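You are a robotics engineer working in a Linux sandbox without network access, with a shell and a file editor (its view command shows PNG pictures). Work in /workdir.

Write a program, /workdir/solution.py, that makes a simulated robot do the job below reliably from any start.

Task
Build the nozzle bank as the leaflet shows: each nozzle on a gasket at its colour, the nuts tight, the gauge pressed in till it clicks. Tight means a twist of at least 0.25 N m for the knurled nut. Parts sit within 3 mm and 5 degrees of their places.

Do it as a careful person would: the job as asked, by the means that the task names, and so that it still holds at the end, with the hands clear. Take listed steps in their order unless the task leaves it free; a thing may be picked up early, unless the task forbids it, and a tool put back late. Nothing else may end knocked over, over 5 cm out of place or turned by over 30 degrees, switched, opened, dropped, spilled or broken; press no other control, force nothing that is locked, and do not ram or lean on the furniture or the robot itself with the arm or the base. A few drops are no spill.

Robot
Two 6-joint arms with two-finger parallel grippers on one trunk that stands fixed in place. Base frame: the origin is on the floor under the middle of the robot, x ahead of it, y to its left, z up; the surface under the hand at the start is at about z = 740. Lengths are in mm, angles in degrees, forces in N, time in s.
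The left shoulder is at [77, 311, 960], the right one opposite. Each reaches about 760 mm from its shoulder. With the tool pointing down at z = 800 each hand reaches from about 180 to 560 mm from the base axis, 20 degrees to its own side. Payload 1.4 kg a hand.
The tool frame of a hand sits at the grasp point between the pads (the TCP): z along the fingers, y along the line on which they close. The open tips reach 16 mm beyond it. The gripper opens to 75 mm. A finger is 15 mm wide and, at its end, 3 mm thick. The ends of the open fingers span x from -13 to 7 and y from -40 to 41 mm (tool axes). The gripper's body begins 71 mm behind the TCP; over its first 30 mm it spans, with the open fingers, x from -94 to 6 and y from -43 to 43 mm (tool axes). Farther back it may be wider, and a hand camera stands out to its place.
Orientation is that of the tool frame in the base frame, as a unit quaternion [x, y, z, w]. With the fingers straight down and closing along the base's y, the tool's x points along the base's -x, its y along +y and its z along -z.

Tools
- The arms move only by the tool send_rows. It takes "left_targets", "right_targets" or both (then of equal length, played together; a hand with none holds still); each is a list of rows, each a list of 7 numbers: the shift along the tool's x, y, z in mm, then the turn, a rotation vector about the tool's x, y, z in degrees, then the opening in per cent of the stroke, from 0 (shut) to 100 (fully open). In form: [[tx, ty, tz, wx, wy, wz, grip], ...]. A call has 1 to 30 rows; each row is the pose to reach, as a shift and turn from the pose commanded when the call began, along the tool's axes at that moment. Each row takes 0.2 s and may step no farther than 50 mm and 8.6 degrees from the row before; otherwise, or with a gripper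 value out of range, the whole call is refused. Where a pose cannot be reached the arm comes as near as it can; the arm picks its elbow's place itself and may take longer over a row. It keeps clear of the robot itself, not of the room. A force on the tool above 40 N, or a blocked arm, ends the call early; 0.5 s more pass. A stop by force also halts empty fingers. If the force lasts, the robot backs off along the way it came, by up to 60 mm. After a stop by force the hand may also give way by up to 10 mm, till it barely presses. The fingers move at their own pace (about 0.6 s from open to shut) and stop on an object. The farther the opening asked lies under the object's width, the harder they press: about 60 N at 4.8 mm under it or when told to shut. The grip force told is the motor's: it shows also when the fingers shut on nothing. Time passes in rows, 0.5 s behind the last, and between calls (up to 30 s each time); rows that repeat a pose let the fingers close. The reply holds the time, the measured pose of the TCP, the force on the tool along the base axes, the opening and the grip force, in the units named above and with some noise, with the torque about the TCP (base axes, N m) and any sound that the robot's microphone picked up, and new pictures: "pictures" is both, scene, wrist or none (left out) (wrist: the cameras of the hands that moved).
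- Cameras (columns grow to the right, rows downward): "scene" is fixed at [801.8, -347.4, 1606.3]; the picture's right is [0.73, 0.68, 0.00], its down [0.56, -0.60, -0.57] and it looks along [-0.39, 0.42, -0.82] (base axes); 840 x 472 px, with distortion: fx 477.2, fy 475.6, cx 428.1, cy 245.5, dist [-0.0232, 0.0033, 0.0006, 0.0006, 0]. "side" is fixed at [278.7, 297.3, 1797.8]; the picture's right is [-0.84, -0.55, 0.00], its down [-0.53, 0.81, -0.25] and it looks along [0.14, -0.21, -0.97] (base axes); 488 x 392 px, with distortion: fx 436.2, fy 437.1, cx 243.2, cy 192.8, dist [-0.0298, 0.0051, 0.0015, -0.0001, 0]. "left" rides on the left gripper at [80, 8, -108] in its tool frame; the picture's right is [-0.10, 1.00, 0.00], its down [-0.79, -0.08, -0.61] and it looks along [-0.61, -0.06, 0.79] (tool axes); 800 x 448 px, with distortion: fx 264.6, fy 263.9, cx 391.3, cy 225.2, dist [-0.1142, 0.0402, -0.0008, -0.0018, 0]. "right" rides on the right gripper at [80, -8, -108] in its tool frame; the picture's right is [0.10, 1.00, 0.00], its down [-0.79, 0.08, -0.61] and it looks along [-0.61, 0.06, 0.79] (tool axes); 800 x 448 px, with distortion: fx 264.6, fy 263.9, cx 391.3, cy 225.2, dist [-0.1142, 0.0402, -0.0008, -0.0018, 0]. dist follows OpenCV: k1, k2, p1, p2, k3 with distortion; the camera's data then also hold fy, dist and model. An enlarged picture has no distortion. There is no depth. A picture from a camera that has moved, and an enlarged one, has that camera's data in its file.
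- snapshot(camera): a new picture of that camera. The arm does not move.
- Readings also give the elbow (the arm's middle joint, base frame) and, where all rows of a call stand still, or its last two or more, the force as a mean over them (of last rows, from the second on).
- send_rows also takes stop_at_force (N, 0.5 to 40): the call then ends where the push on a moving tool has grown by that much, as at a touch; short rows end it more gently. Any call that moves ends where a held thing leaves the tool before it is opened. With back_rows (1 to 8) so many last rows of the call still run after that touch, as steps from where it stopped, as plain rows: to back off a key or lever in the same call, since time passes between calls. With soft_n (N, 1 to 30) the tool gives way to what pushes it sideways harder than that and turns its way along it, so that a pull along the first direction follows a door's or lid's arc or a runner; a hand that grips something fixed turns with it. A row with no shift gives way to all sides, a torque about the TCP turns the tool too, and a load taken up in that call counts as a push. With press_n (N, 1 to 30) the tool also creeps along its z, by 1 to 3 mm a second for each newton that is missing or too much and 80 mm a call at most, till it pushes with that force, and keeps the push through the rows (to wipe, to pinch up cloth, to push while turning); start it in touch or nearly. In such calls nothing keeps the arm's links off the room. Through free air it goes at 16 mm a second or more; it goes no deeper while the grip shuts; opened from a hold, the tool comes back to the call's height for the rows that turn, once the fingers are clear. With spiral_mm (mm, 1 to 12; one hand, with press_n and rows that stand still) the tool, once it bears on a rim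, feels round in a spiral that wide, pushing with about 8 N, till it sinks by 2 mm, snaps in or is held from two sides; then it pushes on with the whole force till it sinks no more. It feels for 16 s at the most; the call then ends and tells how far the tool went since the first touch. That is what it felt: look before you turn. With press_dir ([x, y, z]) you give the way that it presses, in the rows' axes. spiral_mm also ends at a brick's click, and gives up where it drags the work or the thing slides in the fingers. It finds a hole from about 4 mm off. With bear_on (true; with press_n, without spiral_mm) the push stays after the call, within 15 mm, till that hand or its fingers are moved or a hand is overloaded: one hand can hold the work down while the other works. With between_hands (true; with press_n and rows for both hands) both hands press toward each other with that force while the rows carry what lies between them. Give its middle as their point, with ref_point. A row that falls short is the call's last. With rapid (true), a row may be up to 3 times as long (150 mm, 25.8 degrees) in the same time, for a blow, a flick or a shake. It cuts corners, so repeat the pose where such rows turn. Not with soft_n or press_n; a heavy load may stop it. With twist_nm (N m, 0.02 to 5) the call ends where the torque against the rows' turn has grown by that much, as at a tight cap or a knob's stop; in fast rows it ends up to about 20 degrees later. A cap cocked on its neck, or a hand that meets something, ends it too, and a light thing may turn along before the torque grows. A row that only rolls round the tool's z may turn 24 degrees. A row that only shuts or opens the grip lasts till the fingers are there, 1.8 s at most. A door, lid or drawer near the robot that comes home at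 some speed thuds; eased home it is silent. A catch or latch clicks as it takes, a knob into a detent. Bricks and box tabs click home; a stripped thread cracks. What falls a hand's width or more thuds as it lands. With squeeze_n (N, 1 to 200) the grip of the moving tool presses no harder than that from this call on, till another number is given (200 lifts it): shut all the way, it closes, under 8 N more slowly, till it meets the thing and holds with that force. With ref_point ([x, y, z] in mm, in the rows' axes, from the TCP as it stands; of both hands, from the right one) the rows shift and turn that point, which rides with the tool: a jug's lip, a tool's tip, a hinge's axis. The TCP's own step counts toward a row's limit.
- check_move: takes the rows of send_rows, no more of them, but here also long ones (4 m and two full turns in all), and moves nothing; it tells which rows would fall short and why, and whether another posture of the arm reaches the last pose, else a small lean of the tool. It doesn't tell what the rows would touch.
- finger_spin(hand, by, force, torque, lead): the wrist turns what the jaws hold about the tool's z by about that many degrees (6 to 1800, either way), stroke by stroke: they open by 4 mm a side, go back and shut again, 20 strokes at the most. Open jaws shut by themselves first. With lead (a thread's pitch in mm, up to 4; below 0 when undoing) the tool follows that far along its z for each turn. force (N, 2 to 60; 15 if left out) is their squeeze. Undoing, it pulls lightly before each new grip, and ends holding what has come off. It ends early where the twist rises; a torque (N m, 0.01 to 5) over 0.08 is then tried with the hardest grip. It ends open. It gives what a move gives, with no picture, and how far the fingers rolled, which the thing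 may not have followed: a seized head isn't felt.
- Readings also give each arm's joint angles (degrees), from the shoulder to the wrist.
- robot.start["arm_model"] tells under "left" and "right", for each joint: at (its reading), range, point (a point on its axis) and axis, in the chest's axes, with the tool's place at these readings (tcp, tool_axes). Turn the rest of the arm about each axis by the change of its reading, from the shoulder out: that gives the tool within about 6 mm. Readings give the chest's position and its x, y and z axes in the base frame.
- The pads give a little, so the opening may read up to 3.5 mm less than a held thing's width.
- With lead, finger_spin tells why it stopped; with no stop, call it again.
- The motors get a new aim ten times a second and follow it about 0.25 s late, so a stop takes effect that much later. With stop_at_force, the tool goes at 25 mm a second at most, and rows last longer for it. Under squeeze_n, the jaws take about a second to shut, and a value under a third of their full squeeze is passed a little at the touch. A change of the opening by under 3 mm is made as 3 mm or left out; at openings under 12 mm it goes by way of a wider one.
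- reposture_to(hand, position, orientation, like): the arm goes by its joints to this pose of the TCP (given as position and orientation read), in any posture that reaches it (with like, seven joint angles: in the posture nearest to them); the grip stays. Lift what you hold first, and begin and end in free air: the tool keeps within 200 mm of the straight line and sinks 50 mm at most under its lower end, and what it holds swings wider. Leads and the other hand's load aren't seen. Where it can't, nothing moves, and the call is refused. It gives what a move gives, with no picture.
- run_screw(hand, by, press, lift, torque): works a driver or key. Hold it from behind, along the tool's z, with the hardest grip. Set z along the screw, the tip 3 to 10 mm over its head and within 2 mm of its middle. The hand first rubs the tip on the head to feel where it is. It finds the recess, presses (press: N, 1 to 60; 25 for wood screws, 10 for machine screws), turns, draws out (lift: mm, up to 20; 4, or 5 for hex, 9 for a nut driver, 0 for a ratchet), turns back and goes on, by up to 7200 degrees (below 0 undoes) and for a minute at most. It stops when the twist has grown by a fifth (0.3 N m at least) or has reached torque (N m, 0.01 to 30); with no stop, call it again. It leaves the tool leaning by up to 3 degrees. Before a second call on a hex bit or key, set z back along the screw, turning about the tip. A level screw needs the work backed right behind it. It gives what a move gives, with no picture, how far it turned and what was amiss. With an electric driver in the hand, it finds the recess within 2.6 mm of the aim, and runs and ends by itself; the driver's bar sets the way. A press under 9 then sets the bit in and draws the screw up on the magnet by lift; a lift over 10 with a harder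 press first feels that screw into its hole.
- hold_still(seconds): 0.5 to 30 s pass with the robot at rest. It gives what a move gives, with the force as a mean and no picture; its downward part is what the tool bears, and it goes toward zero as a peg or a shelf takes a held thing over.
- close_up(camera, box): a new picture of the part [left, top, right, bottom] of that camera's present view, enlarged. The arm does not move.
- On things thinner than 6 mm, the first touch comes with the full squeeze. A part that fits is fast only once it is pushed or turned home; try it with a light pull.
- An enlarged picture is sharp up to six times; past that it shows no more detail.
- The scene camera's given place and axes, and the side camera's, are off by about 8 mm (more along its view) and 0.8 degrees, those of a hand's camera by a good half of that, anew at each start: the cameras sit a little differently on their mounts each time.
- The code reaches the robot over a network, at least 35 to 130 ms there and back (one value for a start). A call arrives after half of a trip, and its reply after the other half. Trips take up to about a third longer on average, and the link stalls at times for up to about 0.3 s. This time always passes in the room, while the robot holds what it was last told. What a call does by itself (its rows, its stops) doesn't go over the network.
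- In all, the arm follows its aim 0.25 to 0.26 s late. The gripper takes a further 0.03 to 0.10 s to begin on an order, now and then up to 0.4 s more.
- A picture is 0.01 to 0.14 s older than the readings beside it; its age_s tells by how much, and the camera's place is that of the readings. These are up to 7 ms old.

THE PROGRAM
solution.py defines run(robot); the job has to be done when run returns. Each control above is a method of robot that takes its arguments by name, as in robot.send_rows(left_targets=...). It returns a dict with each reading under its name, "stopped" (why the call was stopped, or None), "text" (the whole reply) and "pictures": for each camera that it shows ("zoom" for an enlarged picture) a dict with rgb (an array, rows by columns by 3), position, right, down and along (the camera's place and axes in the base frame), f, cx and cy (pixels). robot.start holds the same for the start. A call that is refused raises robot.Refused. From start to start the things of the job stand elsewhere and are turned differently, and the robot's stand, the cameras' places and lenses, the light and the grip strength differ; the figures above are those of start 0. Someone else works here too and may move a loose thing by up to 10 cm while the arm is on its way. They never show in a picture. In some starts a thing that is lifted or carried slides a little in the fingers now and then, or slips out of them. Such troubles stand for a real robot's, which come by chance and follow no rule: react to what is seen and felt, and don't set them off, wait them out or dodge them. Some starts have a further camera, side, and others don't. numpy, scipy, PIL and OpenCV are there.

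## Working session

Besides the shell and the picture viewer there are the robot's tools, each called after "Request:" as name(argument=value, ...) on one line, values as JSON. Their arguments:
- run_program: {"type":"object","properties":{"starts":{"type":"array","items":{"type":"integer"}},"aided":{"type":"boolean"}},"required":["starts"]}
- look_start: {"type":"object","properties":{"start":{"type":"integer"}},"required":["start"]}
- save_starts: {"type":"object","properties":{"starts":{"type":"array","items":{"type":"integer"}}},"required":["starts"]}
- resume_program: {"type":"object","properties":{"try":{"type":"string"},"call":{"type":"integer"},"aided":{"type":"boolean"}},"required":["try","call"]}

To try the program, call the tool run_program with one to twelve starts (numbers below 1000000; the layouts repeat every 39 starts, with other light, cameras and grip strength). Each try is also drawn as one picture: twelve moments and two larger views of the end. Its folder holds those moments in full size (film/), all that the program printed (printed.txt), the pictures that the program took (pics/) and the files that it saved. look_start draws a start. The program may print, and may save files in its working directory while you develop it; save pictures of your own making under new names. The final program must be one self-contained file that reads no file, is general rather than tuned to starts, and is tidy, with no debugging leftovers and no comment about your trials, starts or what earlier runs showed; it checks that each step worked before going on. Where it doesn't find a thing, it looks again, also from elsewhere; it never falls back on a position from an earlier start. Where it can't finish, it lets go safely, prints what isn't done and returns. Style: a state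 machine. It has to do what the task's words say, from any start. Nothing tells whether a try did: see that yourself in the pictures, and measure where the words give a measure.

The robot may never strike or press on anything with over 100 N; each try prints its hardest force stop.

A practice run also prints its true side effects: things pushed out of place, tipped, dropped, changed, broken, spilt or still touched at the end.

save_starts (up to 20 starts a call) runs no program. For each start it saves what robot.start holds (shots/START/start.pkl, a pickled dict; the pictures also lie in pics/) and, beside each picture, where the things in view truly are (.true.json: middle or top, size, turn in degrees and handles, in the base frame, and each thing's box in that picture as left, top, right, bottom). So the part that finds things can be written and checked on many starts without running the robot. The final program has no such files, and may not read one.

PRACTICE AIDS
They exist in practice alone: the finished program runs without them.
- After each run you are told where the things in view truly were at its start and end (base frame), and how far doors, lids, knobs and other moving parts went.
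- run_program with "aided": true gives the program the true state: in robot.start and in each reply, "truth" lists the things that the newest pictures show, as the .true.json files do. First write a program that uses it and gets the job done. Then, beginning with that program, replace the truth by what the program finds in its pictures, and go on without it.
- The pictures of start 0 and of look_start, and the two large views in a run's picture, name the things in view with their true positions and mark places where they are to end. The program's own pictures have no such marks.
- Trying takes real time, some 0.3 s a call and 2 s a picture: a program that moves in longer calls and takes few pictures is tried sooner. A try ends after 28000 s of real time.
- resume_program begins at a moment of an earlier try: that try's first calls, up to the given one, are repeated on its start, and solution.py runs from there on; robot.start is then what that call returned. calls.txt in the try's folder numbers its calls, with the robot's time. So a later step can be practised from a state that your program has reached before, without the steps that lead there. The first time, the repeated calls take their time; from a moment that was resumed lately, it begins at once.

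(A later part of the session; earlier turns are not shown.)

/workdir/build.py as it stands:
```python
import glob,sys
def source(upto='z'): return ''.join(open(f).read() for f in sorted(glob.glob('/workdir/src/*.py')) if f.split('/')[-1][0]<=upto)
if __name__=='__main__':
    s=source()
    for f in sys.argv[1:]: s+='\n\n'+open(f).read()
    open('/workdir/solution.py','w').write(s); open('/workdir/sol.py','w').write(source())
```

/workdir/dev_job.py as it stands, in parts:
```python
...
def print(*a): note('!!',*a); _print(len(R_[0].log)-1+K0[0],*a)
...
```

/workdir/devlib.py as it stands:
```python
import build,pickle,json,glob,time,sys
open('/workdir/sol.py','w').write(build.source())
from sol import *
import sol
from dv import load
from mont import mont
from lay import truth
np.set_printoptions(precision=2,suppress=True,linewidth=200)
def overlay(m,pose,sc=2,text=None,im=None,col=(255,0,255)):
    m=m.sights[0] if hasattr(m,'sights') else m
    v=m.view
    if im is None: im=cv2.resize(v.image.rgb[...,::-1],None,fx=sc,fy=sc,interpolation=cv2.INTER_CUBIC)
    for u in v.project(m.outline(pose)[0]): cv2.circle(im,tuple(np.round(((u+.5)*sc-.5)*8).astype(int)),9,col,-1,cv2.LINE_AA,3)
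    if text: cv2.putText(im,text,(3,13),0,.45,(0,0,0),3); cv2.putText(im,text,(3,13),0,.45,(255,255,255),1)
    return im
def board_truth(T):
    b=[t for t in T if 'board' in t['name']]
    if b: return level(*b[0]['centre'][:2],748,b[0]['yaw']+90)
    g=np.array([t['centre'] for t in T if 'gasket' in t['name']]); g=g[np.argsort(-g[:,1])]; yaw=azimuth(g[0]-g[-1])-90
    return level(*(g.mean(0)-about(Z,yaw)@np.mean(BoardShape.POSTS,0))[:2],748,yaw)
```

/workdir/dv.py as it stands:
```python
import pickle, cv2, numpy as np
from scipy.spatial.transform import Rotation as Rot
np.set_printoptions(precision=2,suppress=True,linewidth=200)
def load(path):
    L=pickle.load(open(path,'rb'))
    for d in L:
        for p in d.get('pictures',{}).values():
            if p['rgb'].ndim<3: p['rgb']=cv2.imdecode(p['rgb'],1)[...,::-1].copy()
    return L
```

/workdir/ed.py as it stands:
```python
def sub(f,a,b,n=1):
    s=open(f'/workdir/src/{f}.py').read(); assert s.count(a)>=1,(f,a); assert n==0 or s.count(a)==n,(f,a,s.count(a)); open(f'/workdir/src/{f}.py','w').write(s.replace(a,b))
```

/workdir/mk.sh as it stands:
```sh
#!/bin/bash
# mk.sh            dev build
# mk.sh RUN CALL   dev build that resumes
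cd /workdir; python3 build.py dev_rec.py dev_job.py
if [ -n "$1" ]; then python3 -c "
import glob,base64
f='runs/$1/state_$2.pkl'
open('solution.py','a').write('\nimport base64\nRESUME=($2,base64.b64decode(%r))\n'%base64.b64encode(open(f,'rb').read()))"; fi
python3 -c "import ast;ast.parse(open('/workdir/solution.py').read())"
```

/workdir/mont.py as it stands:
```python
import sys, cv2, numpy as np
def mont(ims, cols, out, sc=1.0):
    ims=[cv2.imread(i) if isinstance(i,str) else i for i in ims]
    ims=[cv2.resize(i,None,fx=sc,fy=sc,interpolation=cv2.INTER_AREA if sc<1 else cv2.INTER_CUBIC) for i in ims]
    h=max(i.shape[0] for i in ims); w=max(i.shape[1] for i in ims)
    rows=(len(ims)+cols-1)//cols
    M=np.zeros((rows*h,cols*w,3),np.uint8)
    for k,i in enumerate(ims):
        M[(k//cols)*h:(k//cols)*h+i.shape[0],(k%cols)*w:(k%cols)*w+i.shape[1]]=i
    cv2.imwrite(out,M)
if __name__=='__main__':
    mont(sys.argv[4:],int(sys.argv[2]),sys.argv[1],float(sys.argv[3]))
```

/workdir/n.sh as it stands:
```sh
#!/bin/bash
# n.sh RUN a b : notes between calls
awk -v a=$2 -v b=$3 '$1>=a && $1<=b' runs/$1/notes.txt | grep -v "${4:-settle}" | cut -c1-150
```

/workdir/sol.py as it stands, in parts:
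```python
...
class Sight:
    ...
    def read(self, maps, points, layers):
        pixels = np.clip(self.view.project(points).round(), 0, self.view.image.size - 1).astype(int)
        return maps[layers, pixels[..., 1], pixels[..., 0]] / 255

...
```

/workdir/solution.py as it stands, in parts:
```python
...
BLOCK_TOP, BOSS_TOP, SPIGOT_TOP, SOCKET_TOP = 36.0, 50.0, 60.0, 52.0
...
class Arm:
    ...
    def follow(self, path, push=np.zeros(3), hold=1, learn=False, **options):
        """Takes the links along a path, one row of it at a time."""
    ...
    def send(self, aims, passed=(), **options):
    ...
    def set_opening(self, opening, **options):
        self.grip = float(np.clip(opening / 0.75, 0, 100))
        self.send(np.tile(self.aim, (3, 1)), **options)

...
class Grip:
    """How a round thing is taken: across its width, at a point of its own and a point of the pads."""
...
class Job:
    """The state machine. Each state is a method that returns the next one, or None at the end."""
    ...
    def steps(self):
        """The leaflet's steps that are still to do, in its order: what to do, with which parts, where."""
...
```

```bash
cd /workdir; cat > t46.py <<'E'
from devlib import *
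np.set_printoptions(precision=1,linewidth=200)
rows=[]
for d in sorted(glob.glob('runs/023_*/notes.txt')):
    N=open(d).read().split('\n'); L=pickle.load(open(d[:-9]+'log.pkl','rb'))
    for l in N:
        w=l.split(); k=int(w[0])
        if len(w)>2 and w[1]=='round':
            arm=w[2]; name=w[3] if w[3] in('gasket','nut','block','gauge') else 'nozzle'
            dp=np.array(L[k+1][arm+'_position'])-L[k][arm+'_position']; dq=(np.array(L[k+1][arm+'_joint angles'])-L[k][arm+'_joint angles'])[[0,1,3,4,5,6]]
            rows.append((name,dp,dq,L[k+1]['time_s']-L[k]['time_s']))
            if name=='gasket' and len(rows)%3==0: print(d[5:16],k,dp,dq,L[k][arm+'_force'],L[k+1][arm+'_force'],rows[-1][3])
        if len(w)>2 and w[1]=='settle' and L[k+1].get('pictures'): pass
    st=[(np.array(L[k][a+'_position'])-L[k-1][a+'_position']) for k in range(1,len(L)) for a in('left','right') if a in L[k].get('pictures',{}) and L[k]['call']=='send_rows' and a+'_position' in L[k-1]]
    print('   still moves on shoot: mean',np.mean(st,0),'abs',np.abs(st).mean(0))
for n in('gasket','nozzle','nut','gauge','block'):
    D=np.array([r[1] for r in rows if r[0]==n]); print(n,len(D),D.mean(0),D.std(0))
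E
python3 t46.py
```

```text
023_start11 141 [-0.5  0.4 -3.8] [ 0.   0.4  0.2 -0.3  0.   0. ] [0.2, -0.5, 1.7] [2.2, -0.7, 1.1] 2.6000000000000227
   still moves on shoot: mean [ 0. -0. -0.] abs [0.1 0.1 0.1]
023_start13 75 [-0.7  0.  -2.3] [ 0.   0.3  0.1 -0.2  0.   0. ] [-0.7, 0.1, 4.0] [0.2, -0.6, 1.3] 2.6000000000000227
   still moves on shoot: mean [ 0. -0.  0.] abs [0.1 0.1 0.1]
   still moves on shoot: mean [-0. -0.  0.] abs [0.1 0.1 0.1]
023_start28 200 [ 0.5 -1.3 -1.4] [ 0.2  0.1  0.1 -0.4  0.1  0.1] [-7.4, 1.6, 1.7] [-0.4, 0.1, 1.8] 3.099999999999966
023_start28 333 [ 0.9  2.2 -1.5] [ 0.1  0.8 -1.2  0.5  0.   0.1] [-6.8, -3.1, 1.4] [7.1, 1.8, 1.8] 3.0
   still moves on shoot: mean [-0. -0. -0.] abs [0.1 0.1 0.1]
023_start3/ 88 [-0.9 -0.2 -2.1] [0.1 0.4 0.  0.  0.1 0. ] [0.5, 1.0, 2.2] [0.0, 0.8, 1.7] 2.5
   still moves on shoot: mean [ 0.   0.  -0.1] abs [0.1 0.1 0.2]
023_start4/ 182 [-1.2 -0.9 -3.8] [ 0.2  0.   0.9 -1.   0.   0. ] [-0.4, 0.6, 2.2] [0.9, 0.9, 1.1] 2.6000000000000227
023_start4/ 367 [-1.3  0.3 -3.5] [ 0.1  0.   0.8 -0.7  0.   0.4] [1.2, 0.7, 2.2] [-1.7, -0.2, 1.2] 2.6000000000000227
   still moves on shoot: mean [0. 0. 0.] abs [0.1 0.1 0.1]
023_start7/ 257 [ 0.5  0.1 -0.1] [ 0.1  0.1 -0.2  0.1  0.2  0.1] [0.6, -1.4, 4.1] [0.1, -0.7, 2.7] 2.6000000000000227
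023_start7/ 397 [ 0.7 -0.5  0. ] [0.1 0.  0.  0.  0.5 0.1] [-2.0, -0.8, 5.0] [-2.0, -0.3, 2.9] 2.5
   still moves on shoot: mean [0. 0. 0.] abs [0.1 0.1 0.1]
023_start9/ 164 [ 1.2 -0.7 -4.3] [ 0.   0.8 -0.6 -0.3  0.  -0.1] [-0.7, 0.9, 1.8] [-0.8, -0.2, 0.1] 2.5
   still moves on shoot: mean [-0. -0. -0.] abs [0.1 0.1 0.1]
gasket 35 [-0.2 -0.  -2.5] [1.1 0.7 1.9]
nozzle 36 [-0.7 -0.3 -2.5] [0.7 1.  1.4]
nut 46 [ 0.1  0.2 -1.7] [1.  0.7 1.4]
gauge 8 [ 0.4 -0.7 -0. ] [0.7 1.2 0.4]
block 29 [0.8 0.6 0.1] [0.8 1.  0.4]
```

```bash
cd /workdir; cat > e3.py <<'E'
from ed import sub
sub('d_arm',"""    def set_opening(self, opening, **options):
        self.grip = float(np.clip(opening / 0.75, 0, 100))
        self.send(np.tile(self.aim, (3, 1)), **options)
""",'''    def set_opening(self, opening, **options):
        """Moves the fingers, with the arm slack: joints under strain would slip meanwhile."""
        self.grip = float(np.clip(opening / 0.75, 0, 100))
        self.follow([self.links], hold=2, **options)
''')
sub('e_world',"Grip(29, 2 * Z, (1.5, 13.8), 22, 7, 3.5)","Grip(29, 2 * Z, (1.5, 13.8), 12, 7, 3.5)")
sub('g_plan',"GASKET: (SPIGOT_TOP, 56.5,","GASKET: (SPIGOT_TOP, 57,")
sub('h_skills',"< [3, 3.5, 3.5]).all()","< [3, 3.5, 3]).all()")
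E
python3 e3.py; ./mk.sh 023_start15 61; cat >> solution.py <<'E'
_s=Job.set_up
def _su(s,b): _s(s,b); s.planner.shoulder_limit=21.0
Job.set_up=_su
_c=Job.choose
def _choose(s): return s.finish if len(s.steps())<=13 else _c(s)
Job.choose=_choose
MOST_SETBACKS=3
E
```

```text
(no output)
```

Request:
resume_program(try="023_start15", call=61, aided=true)

```text
start 15: the program ran to its end; ended at 248 s after 58 calls; force stops 1, the hardest at 40 N; side effects: none; picture: runs/025_start15/film.png
truly, at the start (base frame, mm): manifold block middle [634.0, 116.0, 778.0], turned -80.0 degrees; white gasket middle [454.0, 171.0, 759.0], turned -89.0 degrees; yellow nozzle middle [514.0, 239.0, 769.0], turned -89.0 degrees; white gasket middle [455.0, 109.0, 759.0], turned -89.0 degrees; blue nozzle middle [470.0, 408.0, 752.0], turned 1.0 degrees; white gasket middle [457.0, -50.0, 759.0], turned -89.0 degrees; green nozzle middle [381.0, 205.0, 752.0], turned 93.0 degrees; white gasket middle [457.0, -112.0, 759.0], turned -89.0 degrees; red nozzle middle [513.0, 309.0, 769.0], turned -89.0 degrees; knurled nut middle [332.0, -235.0, 750.0], turned 77.0 degrees; knurled nut middle [459.0, -321.0, 758.0], turned -89.0 degrees; knurled nut middle [531.0, -248.0, 758.0], turned -89.0 degrees; knurled nut middle [583.0, -310.0, 758.0], turned -111.0 degrees; vacuum gauge middle [354.0, -160.0, 759.0], turned -70.0 degrees; gas meter middle [240.0, -785.0, 940.0], turned 180.0 degrees; nozzle bank board middle [574.0, 4.0, 754.0], turned -89.0 degrees
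truly, at the end (base frame, mm): manifold block middle [573.0, 171.0, 798.0], turned -77.0 degrees; white gasket middle [454.0, 171.0, 759.0], turned -89.0 degrees; yellow nozzle middle [513.0, 238.0, 770.0], turned -90.0 degrees; white gasket middle [455.0, 109.0, 759.0], turned -89.0 degrees; blue nozzle middle [470.0, 408.0, 752.0], turned 1.0 degrees; white gasket middle [457.0, -50.0, 759.0], turned -89.0 degrees; green nozzle middle [381.0, 205.0, 752.0], turned 93.0 degrees; white gasket middle [457.0, -112.0, 759.0], turned -89.0 degrees; red nozzle middle [513.0, 309.0, 769.0], turned -89.0 degrees; knurled nut middle [332.0, -235.0, 750.0], turned 77.0 degrees; knurled nut middle [459.0, -321.0, 758.0], turned -89.0 degrees; knurled nut middle [531.0, -248.0, 758.0], turned -89.0 degrees; knurled nut middle [583.0, -310.0, 758.0], turned -111.0 degrees; vacuum gauge middle [354.0, -160.0, 759.0], turned -70.0 degrees; gas meter middle [240.0, -785.0, 940.0], turned 180.0 degrees; dust cap middle [305.0, -800.0, 1075.0], turned -180.0 degrees
72 Setback: the left arm was stopped: stopped in row 4 (left hand): the force on the tool passed its limit at 40 N (the readings are from after the stop); the commanded pose is now the measured one
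77 Setback: the block is not where it was
116 Setback: the block is nowhere to be seen
119 Not done: put on the gasket at the yellow port; put on the gasket at the blue port; put on the gasket at the green port; put on the gasket at the red port; put on the yellow nozzle at the yellow port; put on the blue nozzle at the blue port; put on the green nozzle at the green port; put on the red nozzle at the red port; put on the nut at the yellow port; put on the nut at the blue port; put on the nut at the green port; put on the nut at the red port; tighten the nut at the yellow port; tighten the nut at the blue port; tighten the nut at the green port; tighten the nut at the red port; press in the gauge at the gauge port
```

```bash
cd /workdir; ./n.sh 025_start15 0 200 'settle'; cat aims.py | head -40; python3 - <<'E'
import pickle,numpy as np
L=pickle.load(open('runs/025_start15/log.pkl','rb'))
for k in range(5,17):
    d=L[k]; b=[t for t in d.get('truth') or [] if 'block' in t['name']]
    print(k+61,d['call'],len(d['kw'].get('left_targets',[])),d.get('left_joint angles'),d.get('left_position'),d.get('left_force'),d.get('left_moment'),d.get('left_grip_width'),b and (b[0]['centre'],b[0]['tilt'],b[0]['yaw']),d.get('heard'))
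E
```

```text
61 FETCH_BLOCK 
63   fit block 0.56 0.80 [-0.2 -2.  -0.9  0.  -0.1  0. ]
67   round left block 24 [-0.6  1.2  2.1]
68   shut 31.5 50.9
68   to [284.  98. 740.] -82
71   fit block 0.62 0.76 [-10.5  -0.2   6.8  -2.4 -15.5  -4.5]
71   lifted 817.0 [588.5 206.3 814.7] 15.9 [ 12.7  67.2  23.8  75.  108.4  58.4] 15.071654959734541
72 !! Setback: the left arm was stopped: stopped in row 4 (left hand): the force on the tool passed its limit at 40 N (the readings are from after the
72 RECOVER 
77   fit block 0.21 0.86 [18.8 -8.   2.1  0.   0.  -2.8]
77 !! Setback: the block is not where it was
77 RECOVER 
79 SURVEY 
116   fit beam 0.66 0.56 [-7.4 -0.6  3.3  0.   0.   0.2]
116   fit block 0.31 0.95 [-5.9  7.5  1.2 -0.1 -0.   3.2]
116   fit block 0.31 0.95 [-6.9  7.3  1.7  0.1  0.2  3.5]
116   fit block 0.27 0.89 [-0.4 -6.7  2.5  0.1  0.  -1. ]
116   fit block 0.27 0.91 [ 0.1 -6.6  4.1  3.1 -0.9 -0.3]
116 !! Setback: the block is nowhere to be seen
116 RECOVER 
118 FINISH 
119 !! Not done: put on the gasket at the yellow port; put on the gasket at the blue port; put on the gasket at the green port; put on the gasket at t
from devlib import *
class FR:
    def __init__(s,st): s.start=st
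def aims(L,name):
    """per call: (k, rows of aims, q measured)"""
    arm=Arm(FR(L[0]),name); ch=arm.chain; aim=arm.q.copy(); out=[]
    for k,d in enumerate(L[1:],1):
        if d['call']=='reposture_to' and d['kw']['hand']==name:
            aim=np.delete(d['kw']['like'],2); arm.take(d); out.append((k,aim[None],arm.q.copy())); continue
        rows=d['kw'].get(name+'_targets')
        if rows is None: continue
        rows=np.array(rows); P=ch.pose(aim)@Pose().moved(rows[:,:6]); A=[]
        for i in range(len(rows)):
            aim,_=ch.solve(P[i],aim,0); A.append(aim)
        arm.take(d); out.append((k,np.array(A),arm.q.copy()))
    return arm,out
if __name__=='__main__':
    L=load('runs/015_start0/log.pkl'); arm,out=aims(L,'left'); q0=None
    for k,A,q in out:
        if 39<=k<=53 or 92<=k<=131:
            print(k,len(A),'dq',(q-q0).round(2),'aim-q',(A[-1]-q).round(2), 'F',L[k]['left_force'])
        q0=q
66 send_rows 5 [13.1, 63.1, 0.0, 45.5, 57.9, 108.2, 59.0] [591.4, 192.9, 815.7] [-8.1, 1.9, 0.1] [0.02, 0.0, 0.03] 57.8 ([594.0, 176.0, 778.0], 0, -84.0) None
67 send_rows 5 [12.7, 65.2, 0.0, 44.3, 56.9, 108.1, 58.6] [595.6, 195.7, 803.0] [-6.0, 1.1, 2.1] [0.03, 0.01, 0.04] 57.6 ([594.0, 176.0, 778.0], 0, -84.0) None
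68 send_rows 3 [12.8, 65.6, 0.0, 43.4, 57.9, 108.4, 58.6] [594.4, 195.9, 803.3] [-9.8, 2.6, -0.2] [-0.15, -0.38, -0.09] 31.5 ([594.0, 176.0, 778.0], 0, -84.0) None
69 send_rows 16 [12.8, 64.8, 0.0, 37.4, 63.8, 108.5, 58.4] [597.7, 195.9, 837.6] [-8.0, 2.4, -16.2] [-0.02, -0.09, 0.0] 31.4 ([601.0, 179.0, 803.0], 13, -79.0) None
70 send_rows 12 [12.8, 67.1, 0.0, 23.8, 75.0, 108.4, 58.4] [596.2, 195.5, 876.6] [-2.1, 2.2, -16.3] [-0.04, -0.13, 0.0] 31.4 ([598.0, 181.0, 841.0], 16, -78.0) None
71 send_rows 1 [12.8, 67.2, 0.0, 23.8, 75.0, 108.4, 58.4] [596.4, 196.0, 876.2] [-5.5, 1.3, -15.1] [-0.01, -0.03, 0.0] 31.4 ([598.0, 181.0, 841.0], 16, -78.0) None
72 send_rows 30 [14.1, 63.1, 0.0, 43.8, 67.4, 107.3, 60.5] [558.1, 188.5, 820.8] [9.5, -2.5, -3.8] [-0.01, 0.31, 0.09] 31.2 ([568.0, 169.0, 799.0], 9, -77.0) None
73 send_rows 11 [14.1, 62.8, 0.0, 42.6, 66.8, 107.4, 60.5] [566.4, 186.0, 829.0] [9.3, -2.6, -0.8] [0.23, 0.43, 0.17] 31.4 ([568.0, 169.0, 799.0], 9, -77.0) None
74 send_rows 2 [14.2, 63.1, 0.0, 41.7, 67.4, 107.4, 60.6] [566.8, 185.5, 829.9] [12.0, -4.4, -2.9] [0.38, 0.5, 0.15] 31.4 ([568.0, 169.0, 799.0], 9, -77.0) None
75 send_rows 3 [14.2, 63.0, 0.0, 41.3, 67.2, 107.5, 60.6] [569.7, 184.8, 832.9] [2.2, 0.1, -1.3] [-0.02, 0.0, 0.0] 45.2 ([573.0, 171.0, 798.0], 10, -77.0) None
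76 send_rows 9 [15.8, 60.5, 0.0, 31.9, 76.6, 107.9, 62.1] [567.4, 171.0, 896.2] [-6.7, 2.6, -1.7] [-0.07, -0.08, -0.06] 45.2 ([573.0, 171.0, 798.0], 10, -77.0) None
77 send_rows 1 [15.8, 60.5, 0.0, 31.9, 76.6, 107.9, 62.1] [567.5, 171.0, 896.2] [-6.3, 1.4, -0.8] [-0.07, -0.06, -0.02] 45.2 ([573.0, 171.0, 798.0], 10, -77.0) None
```

View /workdir/runs/025_start15/film.png

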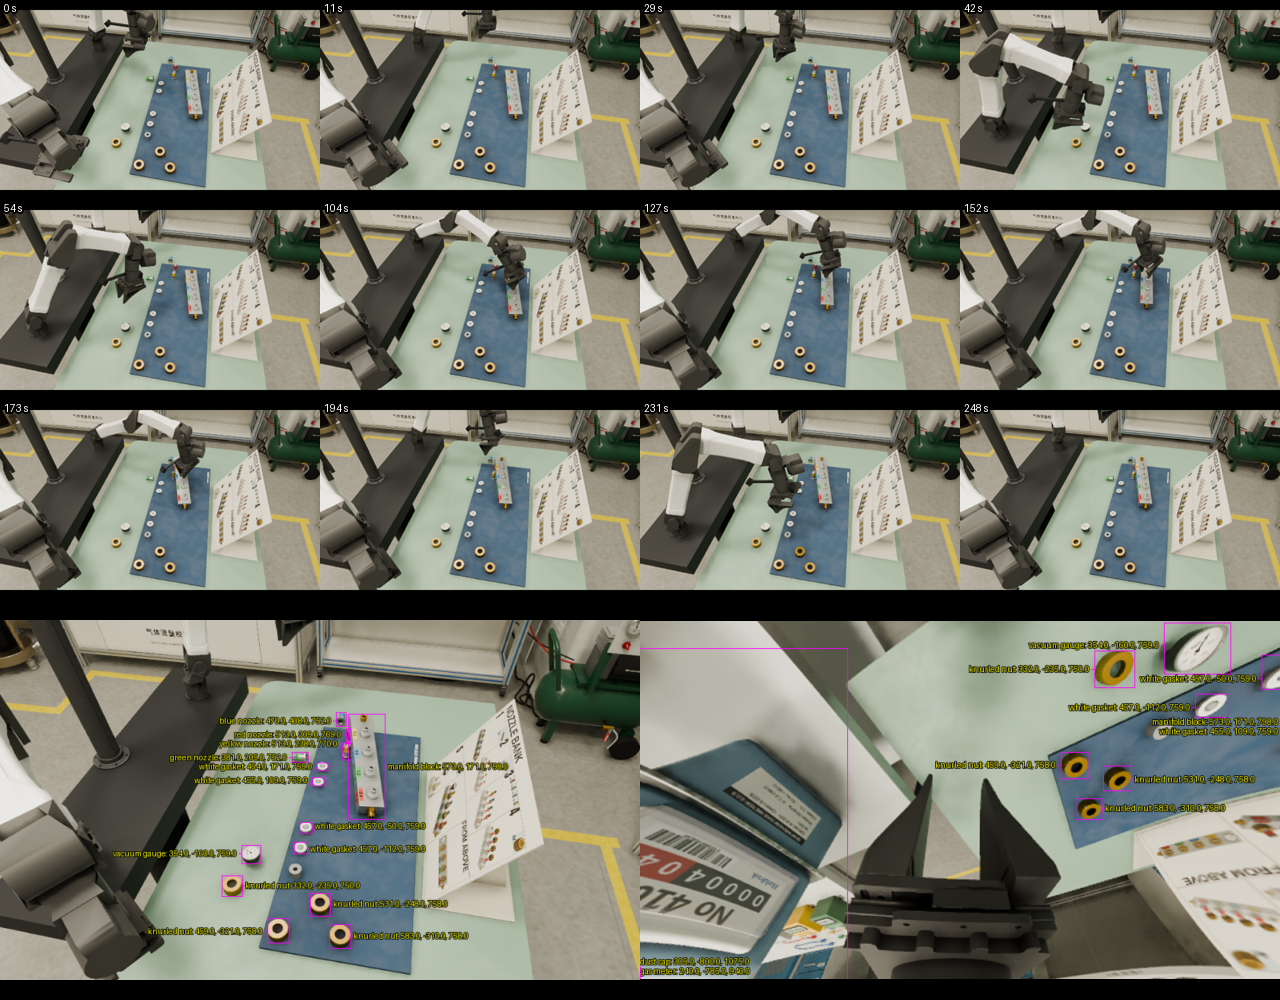

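```bash
cd /workdir && wc -l src/* && cat mk.sh && cat src/a_base.py src/d_arm.py
```

```text
   138 src/a_base.py
   220 src/b_shapes.py
   295 src/c_vision.py
   307 src/d_arm.py
   181 src/e_world.py
   129 src/f_search.py
   282 src/g_plan.py
   417 src/h_skills.py
   230 src/i_job.py
  2199 total
#!/bin/bash
# mk.sh            dev build
# mk.sh RUN CALL   dev build that resumes
cd /workdir; python3 build.py dev_rec.py dev_job.py
if [ -n "$1" ]; then python3 -c "
import glob,base64
f='runs/$1/state_$2.pkl'
open('solution.py','a').write('\nimport base64\nRESUME=($2,base64.b64decode(%r))\n'%base64.b64encode(open(f,'rb').read()))"; fi
python3 -c "import ast;ast.parse(open('/workdir/solution.py').read())"
"""Builds the nozzle bank: gaskets, nozzles, nuts and gauge on the manifold block.

Lengths are in mm, angles in degrees, forces in N and torques in N m. The world frame is
the robot's base frame, pinned to the board by the hand cameras.
"""
from collections import Counter, namedtuple
from contextlib import suppress
from functools import cached_property, lru_cache
from itertools import product

import cv2
import numpy as np
from scipy.optimize import least_squares
from scipy.spatial.transform import Rotation

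X, Y, Z = np.eye(3)
TABLE_Z, BOARD_Z = 740.0, 748.0
TABLE_FRONT = -405.0   # the table's near edge, from the middle of the board


class Setback(Exception):
    """A step did not work out; the state machine looks again and tries anew."""


# ---------------------------------------------------------------------------- geometry

def norm(v):
    return np.linalg.norm(v, axis=-1)


def unit(v):
    v = np.asarray(v, float)
    return v / (norm(v)[..., None] + 1e-12)


def apply(matrix, v):
    return (matrix @ np.asarray(v, float)[..., None])[..., 0]


def transposed(matrix):
    return np.swapaxes(matrix, -1, -2)


def turn(vector):
    """Rotation matrix (or a stack of them) of a rotation vector in degrees."""
    vector = np.radians(vector)
    return Rotation.from_rotvec(vector.reshape(-1, 3)).as_matrix().reshape(vector.shape + (3,))


def turn_vector(matrix):
    vector = Rotation.from_matrix(matrix.reshape(-1, 3, 3)).as_rotvec()
    return np.degrees(vector).reshape(matrix.shape[:-1])


def about(axis, degrees):
    return turn(np.multiply.outer(degrees, axis))


def angle(a, b):
    return np.degrees(np.arccos(np.clip((unit(a) * unit(b)).sum(-1), -1, 1)))


def wrap(degrees):
    return (degrees + 180) % 360 - 180


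def azimuth(v):
    return np.degrees(np.arctan2(v[..., 1], v[..., 0]))


def heading(degrees):
    return about(Z, degrees)[..., 0]


def swing(a, b):
    """The shortest rotation that takes direction a to direction b."""
    axis = np.cross(a, b)
    return turn(unit(axis if norm(axis) > 1e-9 else np.cross(a, X + 0.3 * Y)) * angle(a, b))


def grid(*axes):
    """All combinations of the given values, one column per axis."""
    return np.stack(np.meshgrid(*axes, indexing="ij"), -1).reshape(-1, len(axes)).astype(float)


class Pose:
    """A rigid placement, or a stack of them: origin p and axes R."""

    def __init__(self, p=(0, 0, 0), R=np.eye(3)):
        p, R = np.asarray(p, float), np.asarray(R, float)
        stack = np.broadcast_shapes(p.shape[:-1], R.shape[:-2])
        self.p, self.R = np.broadcast_to(p, stack + (3,)), np.broadcast_to(R, stack + (3, 3))

    def __matmul__(self, other):
        return Pose(self.p + apply(self.R, other.p), self.R @ other.R)

    def __call__(self, points):
        origin = self.p if self.p.ndim == 1 else self.p[:, None]
        return np.asarray(points, float) @ transposed(self.R) + origin

    def __getitem__(self, index):
        return Pose(self.p[index], self.R[index])

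    def inverse(self):
        return Pose(-apply(transposed(self.R), self.p), transposed(self.R))

    def shifted(self, shift):
        return Pose(self.p + shift, self.R)

    def moved(self, step, pivot=None):
        """Turned by step[3:] about the pivot (else its origin) and shifted by step[:3]."""
        pivot, rotation = self.p if pivot is None else pivot, turn(step[..., 3:])
        return Pose(pivot + apply(rotation, self.p - pivot) + step[..., :3], rotation @ self.R)

    def minus(self, other):
        """The step that takes the other pose to this one."""
        return np.concatenate([self.p - other.p, turn_vector(self.R @ transposed(other.R))], -1)

    @property
    def axis(self):
        return self.R[..., 2]

    @property
    def yaw(self):
        return azimuth(self.R[..., 0])

    @property
    def tilt(self):
        return angle(self.axis, Z)


def level(x, y, z, yaw=0.0):
    return Pose([x, y, z], about(Z, yaw))


def tool_axes(yaw, tilt=0.0):
    """Fingers down with the hand camera facing along yaw; tilt leans the fingertips that way."""
    return about(Z, yaw) @ about(-Y, tilt) @ np.diag([-1.0, 1.0, -1.0])


# ---------------------------------------------------------------------------- arms

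JOINTS = [0, 1, 3, 4, 5, 6]
STIFFNESS = np.radians([80, 80, 80, 10, 10, 10])         # N m per degree
FRICTION = np.array([0.35, 0.75, 0.65, 0.55, 0.45, 0.4])  # degrees that a joint trails its aim
BACKLASH = np.array([0.15, 0, 0, 0, 0.08, 0.05])          # half the play behind the motor
# Deviations to expect: base, camera, joint zeros, sag per N m, backlash.
ERROR_SPREAD = np.r_[15, 15, 8, 1, 1, 1.5, 6, 6, 6, 1, 1, 2, [2] * 6, 0, 0.1, 0.15, 0.6, 0.8, 0, 0.4 * BACKLASH]


Shot = namedtuple("Shot", "picture q play opening")


class Chain:
    """The joints of an arm as its motors see them. Takes one posture or a stack."""

    def __init__(self, model, chest):
        self.zero = np.array(model["at"])[JOINTS]
        self.low, self.high = np.array(model["range"])[JOINTS].T
        self.points = np.array(model["point"])[JOINTS] + chest
        self.axes = unit(np.array(model["axis"])[JOINTS])
        self.tool = Pose(np.array(model["tcp"]) + chest, turn(turn_vector(np.array(model["tool_axes"]).T)))

    def forward(self, q):
        """The tool's pose, and the place and axis of each joint."""
        turns = turn(self.axes * (q - self.zero)[..., None])
        shifts = self.points - apply(turns, self.points)
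        rotation, shift, points, axes = np.eye(3), np.zeros(3), [], []
        for k in range(6):
            shift, rotation = shift + apply(rotation, shifts[..., k, :]), rotation @ turns[..., k, :, :]
            points.append(shift + rotation @ self.points[k])
            axes.append(rotation @ self.axes[k])
        return Pose(shift, rotation) @ self.tool, np.stack(points, -2), np.stack(axes, -2)

    def pose(self, q):
        return self.forward(q)[0]

    def jacobian(self, q):
        """The tool's pose, and its step for one degree of each joint."""
        pose, points, axes = self.forward(q)
        shifts = np.radians(np.cross(axes, pose.p[..., None, :] - points))
        return pose, transposed(np.concatenate([shifts, axes], -1))

    def solve(self, goal, q, margin=3.0):
        """The posture for a tool pose, searched from q, and whether it gets there."""
        weights = np.array([1, 1, 1, 3, 3, 3])
        for _ in range(25):
            pose, jacobian = self.jacobian(q)
            error, jacobian = goal.minus(pose) * weights, jacobian * weights[:, None]
            if norm(error).max() < 0.02:
                break
            normal = transposed(jacobian) @ jacobian + 0.02 * np.eye(6)
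            step = np.linalg.solve(normal, transposed(jacobian) @ error[..., None])[..., 0]
            step /= np.maximum(1, abs(step).max(-1, keepdims=True) / 20)
            q = np.clip(q + step, self.low + margin, self.high - margin)
        return q, norm(error) < 0.3

    def torques(self, q, load):
        """What the joints bear of the arm's own weight and of a load on the tool, in N m."""
        pose, points, axes = self.forward(q)
        joint = np.moveaxis(points, -2, 0)
        weights = [(13, (joint[1] + joint[2]) / 2, 2), (10, (joint[2] + joint[3]) / 2, 3), (4.5, joint[4], 4),
                   (3.5, joint[5], 5), (7, pose.p + pose.R @ [-44, 0, -100], 6), (load, pose.p, 6)]
        return sum((np.cross(place[..., None, :] - points, -Z * weight) * axes).sum(-1) * (np.arange(6) < bearers)
                   for weight, place, bearers in weights) / 1000


class Arm:
    """One arm: where its hand truly is, and how to get it somewhere in spite of soft joints."""

    def __init__(self, robot, name):
        self.robot, self.name, self.side = robot, name, 1 if name == "left" else -1
        self.chain = Chain(robot.start["arm_model"][name], np.array(robot.start["chest position"]))
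        self.base = self.chain.points[0]
        along, right = unit([-0.6092, -0.0603 * self.side, 0.7908]), unit([-0.0985 * self.side, 0.9951, 0])
        lens_axes = turn(turn_vector(np.array([right, np.cross(along, right), along]).T))
        self.design_mount = self.mount = Pose([80, 8 * self.side, -108], lens_axes)
        self.errors, self.sightings = np.zeros(len(ERROR_SPREAD)), []
        self.friction, self.trim, self.play = FRICTION.copy(), np.zeros(6), np.zeros(6)
        self.grip, self.load, self.held, self.heard = 100.0, 0.0, None, ""
        self.q = self.posture_in(robot.start)
        self.take(robot.start)
        self.aim = self.q.copy()

    # Readings.

    def posture_in(self, reply):
        """The joint angles, sharpened by the tool pose, which is read more finely."""
        q = np.array(reply[f"{self.name}_joint angles"])[JOINTS]
        read = Pose(reply[f"{self.name}_position"], Rotation.from_quat(reply[f"{self.name}_orientation"]).as_matrix())
        pose, jacobian = self.chain.jacobian(q)
        return q + np.linalg.lstsq(np.vstack([jacobian, np.eye(6)]), np.r_[read.minus(pose), np.zeros(6)], None)[0]

    def take(self, reply, passed=()):
        """Takes a reply in; passed are the postures on the way, which the backlash remembers."""
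        for q in [*passed, self.posture_in(reply)]:
            self.play = np.clip(self.play - (q - self.q) / np.maximum(self.backlash, 0.01), -1, 1)
            self.q = q
        self.reply, self.opening = reply, reply[f"{self.name}_grip_width"]
        self.heard += reply.get("heard") or ""

    # The calibrated model. Link angles are those behind the backlash.

    @property
    def backlash(self):
        return BACKLASH + self.errors[24:]

    @property
    def links(self):
        return self.q + self.play * self.backlash

    def bends(self, links, errors):
        return errors[12:18] + errors[18:24] * self.chain.torques(links, self.load)

    def ends(self, errors):
        """The true base against the believed one, and the true camera in the believed tool."""
        return Pose().moved(errors[:6], self.base), self.design_mount.moved(errors[6:12])

    def camera_at(self, links, errors):
        base, camera = self.ends(errors)
        return base @ self.chain.pose(links + self.bends(links, errors)) @ camera

    def tool_at(self, links):
        return self.camera_at(links, self.errors) @ self.mount.inverse()

    @property
    def tool(self):
        return self.tool_at(self.links)

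    def solve(self, tools, near=None):
        """Link angles for true tool poses, and which of them are in reach."""
        base, camera = self.ends(self.errors)
        goal = base.inverse() @ tools @ self.mount @ camera.inverse()
        if near is None:
            outward = azimuth(goal.p + goal.R @ [-44, 0, -180] - self.base)
            roll = np.clip(wrap(azimuth(goal.R[..., 1]) - 90 - outward), -100, 100)
            near = np.stack(np.broadcast_arrays(-outward, 35, 90, 40, 90, roll), -1)
        bent, reached = self.chain.solve(goal, near, margin=0)
        links = bent - self.bends(bent, self.errors)
        links = bent - self.bends(links, self.errors)
        inside = (links > self.chain.low + [2, 2, 8, 2, 2, 2]) & (links < self.chain.high - [2, 2, 25, 2, 2, 2])
        return links, reached & inside.all(-1)

    def strain(self, links):
        """A cost that grows as a posture nears the joints' limits or the end of the reach."""
        spare = np.minimum(links - self.chain.low, self.chain.high - [0, 0, 23, 0, 0, 0] - links)
        return ((1 - spare / [15, 15, 25, 15, 15, 25]).clip(0) ** 2).sum(-1)

    def clears_itself(self, links, opening):
        """Whether the robot, going by its own readings, finds the hand clear of its beam."""
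        hand = hand_shape(round(opening))
        return BEAM.distance(self.chain.pose(links)(np.vstack([hand.body, hand.fingers]))).min(-1) > 5

    def calibrate(self, shot, camera, information):
        """Adds the camera pose measured in a shot and fits the arm's errors to all so far."""
        self.sightings.append((shot.q, shot.play, camera.p, camera.R, information))
        q, play, places, axes, information = map(np.array, zip(*self.sightings))
        covariance = np.linalg.inv(information + 1e-3 * np.eye(6)) + np.diag([0.25] * 3 + [0.006] * 3)
        whitening = transposed(np.linalg.cholesky(np.linalg.inv(covariance)))

        def misfit(shares):
            errors = shares * ERROR_SPREAD
            cameras = self.camera_at(q + play * (BACKLASH + errors[24:]), errors)
            return np.r_[apply(whitening, Pose(places, axes).minus(cameras)).ravel(), shares]

        start = self.errors / np.maximum(ERROR_SPREAD, 1e-9)
        self.errors = least_squares(misfit, start, loss="soft_l1", f_scale=2, max_nfev=15).x * ERROR_SPREAD

    # Pictures.

    def shoot(self):
        """A new picture, with the readings that go with it."""
        self.send(self.aim[None], pictures="wrist")
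        self.shot = Shot(self.reply["pictures"][self.name], self.q, self.play, self.opening)
        return self.shot

    def view_of(self, shot):
        tool = self.tool_at(shot.q + shot.play * self.backlash)
        return View.of(shot.picture, tool @ self.mount, [(hand_shape(round(shot.opening)), tool)])

    def look(self):
        return self.view_of(self.shoot())

    def zoom(self, points):
        """An enlarged picture of the part of the last view that holds these points."""
        view = self.view_of(self.shot)
        pixels, size = view.project(points), view.image.size
        half = size * np.clip(((pixels.max(0) - pixels.min(0)) / size).max() / 2, 0.09, 0.49)
        middle = np.clip((pixels.max(0) + pixels.min(0)) / 2, half + 1, size - half - 1)
        box = [int(edge) for edge in (*(middle - half), *(middle + half))]
        return self.view_of(self.shot._replace(picture=self.robot.close_up(camera=self.name, box=box)["pictures"]["zoom"]))

    def find_mount(self, shots):
        """Where the camera sits on the gripper, from the outlines of the fingers."""
        sights = [Sight(View.of(s.picture, self.design_mount), hand_shape(round(s.opening, 1))) for s in shots]
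        spread, pivot = np.array([5, 5, 5, 0.5, 0.5, 0.5]), self.design_mount.p
        starts = [Matcher([sight], pivot).search([Pose()], spread, 600, 1)[0][0] for sight in sights[:4]]
        fit = best_of(Matcher(sights, pivot).refine(start, Pose(), spread, (5, 4, 3, 2, 2, 2)) for start in starts)
        self.mount = fit.pose.inverse() @ self.design_mount
        return fit.score

    # Moves.

    def wind_up(self, postures, force):
        """How far each motor must lead its link for the tool to exert a force."""
        jacobian = self.chain.jacobian(postures)[1]
        return np.degrees(apply(transposed(jacobian[:, :3]), force)) / 1000 / STIFFNESS

    def droop(self, postures, load):
        """The angle by which a load turns the tool away from where the motors are told to have it."""
        return norm(apply(self.chain.jacobian(postures)[1][:, 3:], self.wind_up(postures, load * Z)))

    def aims_for(self, path, push):
        """What to tell the motors so that the links take this path and push with that force."""
        way = np.clip(np.diff(np.vstack([self.links, path]), axis=0) / 0.06, -1, 1)
        lead = way * (self.friction + self.backlash) - (1 - abs(way)) * self.play * self.backlash
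        return path + lead + self.trim + self.wind_up(path, push + self.load * Z), way[-1]

    def follow(self, path, push=np.zeros(3), hold=1, learn=False, **options):
        """Takes the links along a path, one row of it at a time."""
        path = np.array(path)
        aims, way = self.aims_for(path, push)
        self.send(np.vstack([aims, *[aims[-1:]] * hold]), path[:-1], **options)
        if learn:
            miss = np.clip(path[-1] - self.links, -1.5, 1.5) * (abs(way) == 1)
            self.trim += 0.35 * miss
            self.friction = np.clip(self.friction + 0.12 * miss * way, 0.4 * FRICTION, 2 * FRICTION)

    def send(self, aims, passed=(), **options):
        rows = [self.aim]
        for aim in np.clip(aims, self.chain.low + 0.3, self.chain.high - 0.3):
            step = self.chain.pose(aim).minus(self.chain.pose(rows[-1]))
            count = int(max(norm(step[:3]) / 42, norm(step[3:]) / 7.2)) + 1
            rows += list(np.linspace(rows[-1], aim, count + 1)[1:])
        for first in range(1, len(rows), 30):
            batch, last = np.array(rows[first:first + 30]), first + 30 >= len(rows)
            steps = (self.chain.pose(self.aim).inverse() @ self.chain.pose(batch)).minus(Pose())
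            targets = np.c_[steps, np.full(len(batch), self.grip)].tolist()
            reply = self.robot.send_rows(**{f"{self.name}_targets": targets}, **(options if last else {}))
            self.take(reply, passed if last else ())
            self.aim = batch[-1]
            if reply["stopped"]:
                self.aim = self.q.copy()
                raise Setback(f"the {self.name} arm was stopped: {reply['stopped']}")
            if "out of reach" in reply["text"]:
                self.align()
                raise Setback(f"the {self.name} arm fell short")

    def straight(self, goal, pace, start=None):
        """Link angles along the straight way to a tool pose, pace mm apart."""
        start = self.links if start is None else start
        here = self.tool_at(start)
        step = goal.minus(here)
        count = int(max(norm(step[:3]) / pace, norm(step[3:]) / 4)) + 1
        shares = np.arange(1, count + 1)[:, None] / count
        path, reached = self.solve(here.moved(shares * step), np.tile(start, (count, 1)))
        if not reached.all():
            raise Setback(f"the {self.name} arm does not reach that far")
        return path

    def slide(self, goal, pace=8, **options):
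        self.follow(self.straight(goal, pace), **options)

    def settle(self, goal, back, tolerance, point):
        """Brings a point of the tool over its goal, by the same short approach again and again.

        Small steps only make the joints stick and jump, but an approach repeats well.
        """
        for attempt in range(9):
            behind = self.straight(goal.shifted(back), 15)
            swerve = behind[-1] - [0.7, 0, 0, 0, 1.2, 1.2]
            self.follow([*behind[:-1], swerve, swerve, *self.straight(goal, 7, behind[-1])])
            miss = goal(point) - self.tool(point)
            if norm(miss * [1, 1, 0.4]) < tolerance + 0.1 * attempt:
                return
            step = np.r_[miss, 0.4 * goal.minus(self.tool)[3:]]
            jacobian = self.chain.jacobian(self.q)[1]
            gain = max(0.8 - 0.2 * attempt, 0.35)
            self.trim += gain * np.linalg.solve(jacobian.T @ jacobian + 0.02 * np.eye(6), jacobian.T @ step)

    def set_opening(self, opening, **options):
        """Moves the fingers, with the arm slack: joints under strain would slip meanwhile."""
        self.grip = float(np.clip(opening / 0.75, 0, 100))
        self.follow([self.links], hold=2, **options)

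    def release(self, opening):
        """Opens the fingers, after taking out the strain that would make the hand spring aside."""
        self.follow([self.links])
        self.set_opening(opening)

    def back_off(self, distance):
        """Draws the hand up and back, wherever it has got to."""
        up = self.chain.pose(self.q).R.T @ unit(Z - self.tool.axis)
        rows = [[*(up * step), 0, 0, 0, self.grip] for step in np.linspace(0, distance, 9)[1:]]
        self.take(self.robot.send_rows(**{f"{self.name}_targets": rows + rows[-1:]}))
        self.align()

    def align(self):
        """Tells the motors anew to be where they are, so that their aim is known again."""
        aim = self.aims_for(self.links[None], np.zeros(3))[0][0]
        pose = self.chain.pose(aim)
        self.aim = self.q.copy()
        self.take(self.robot.reposture_to(hand=self.name, position=pose.p.tolist(), like=np.insert(aim, 2, 0).tolist(),
                                          orientation=Rotation.from_matrix(pose.R).as_quat().tolist()))
        self.aim = aim
```

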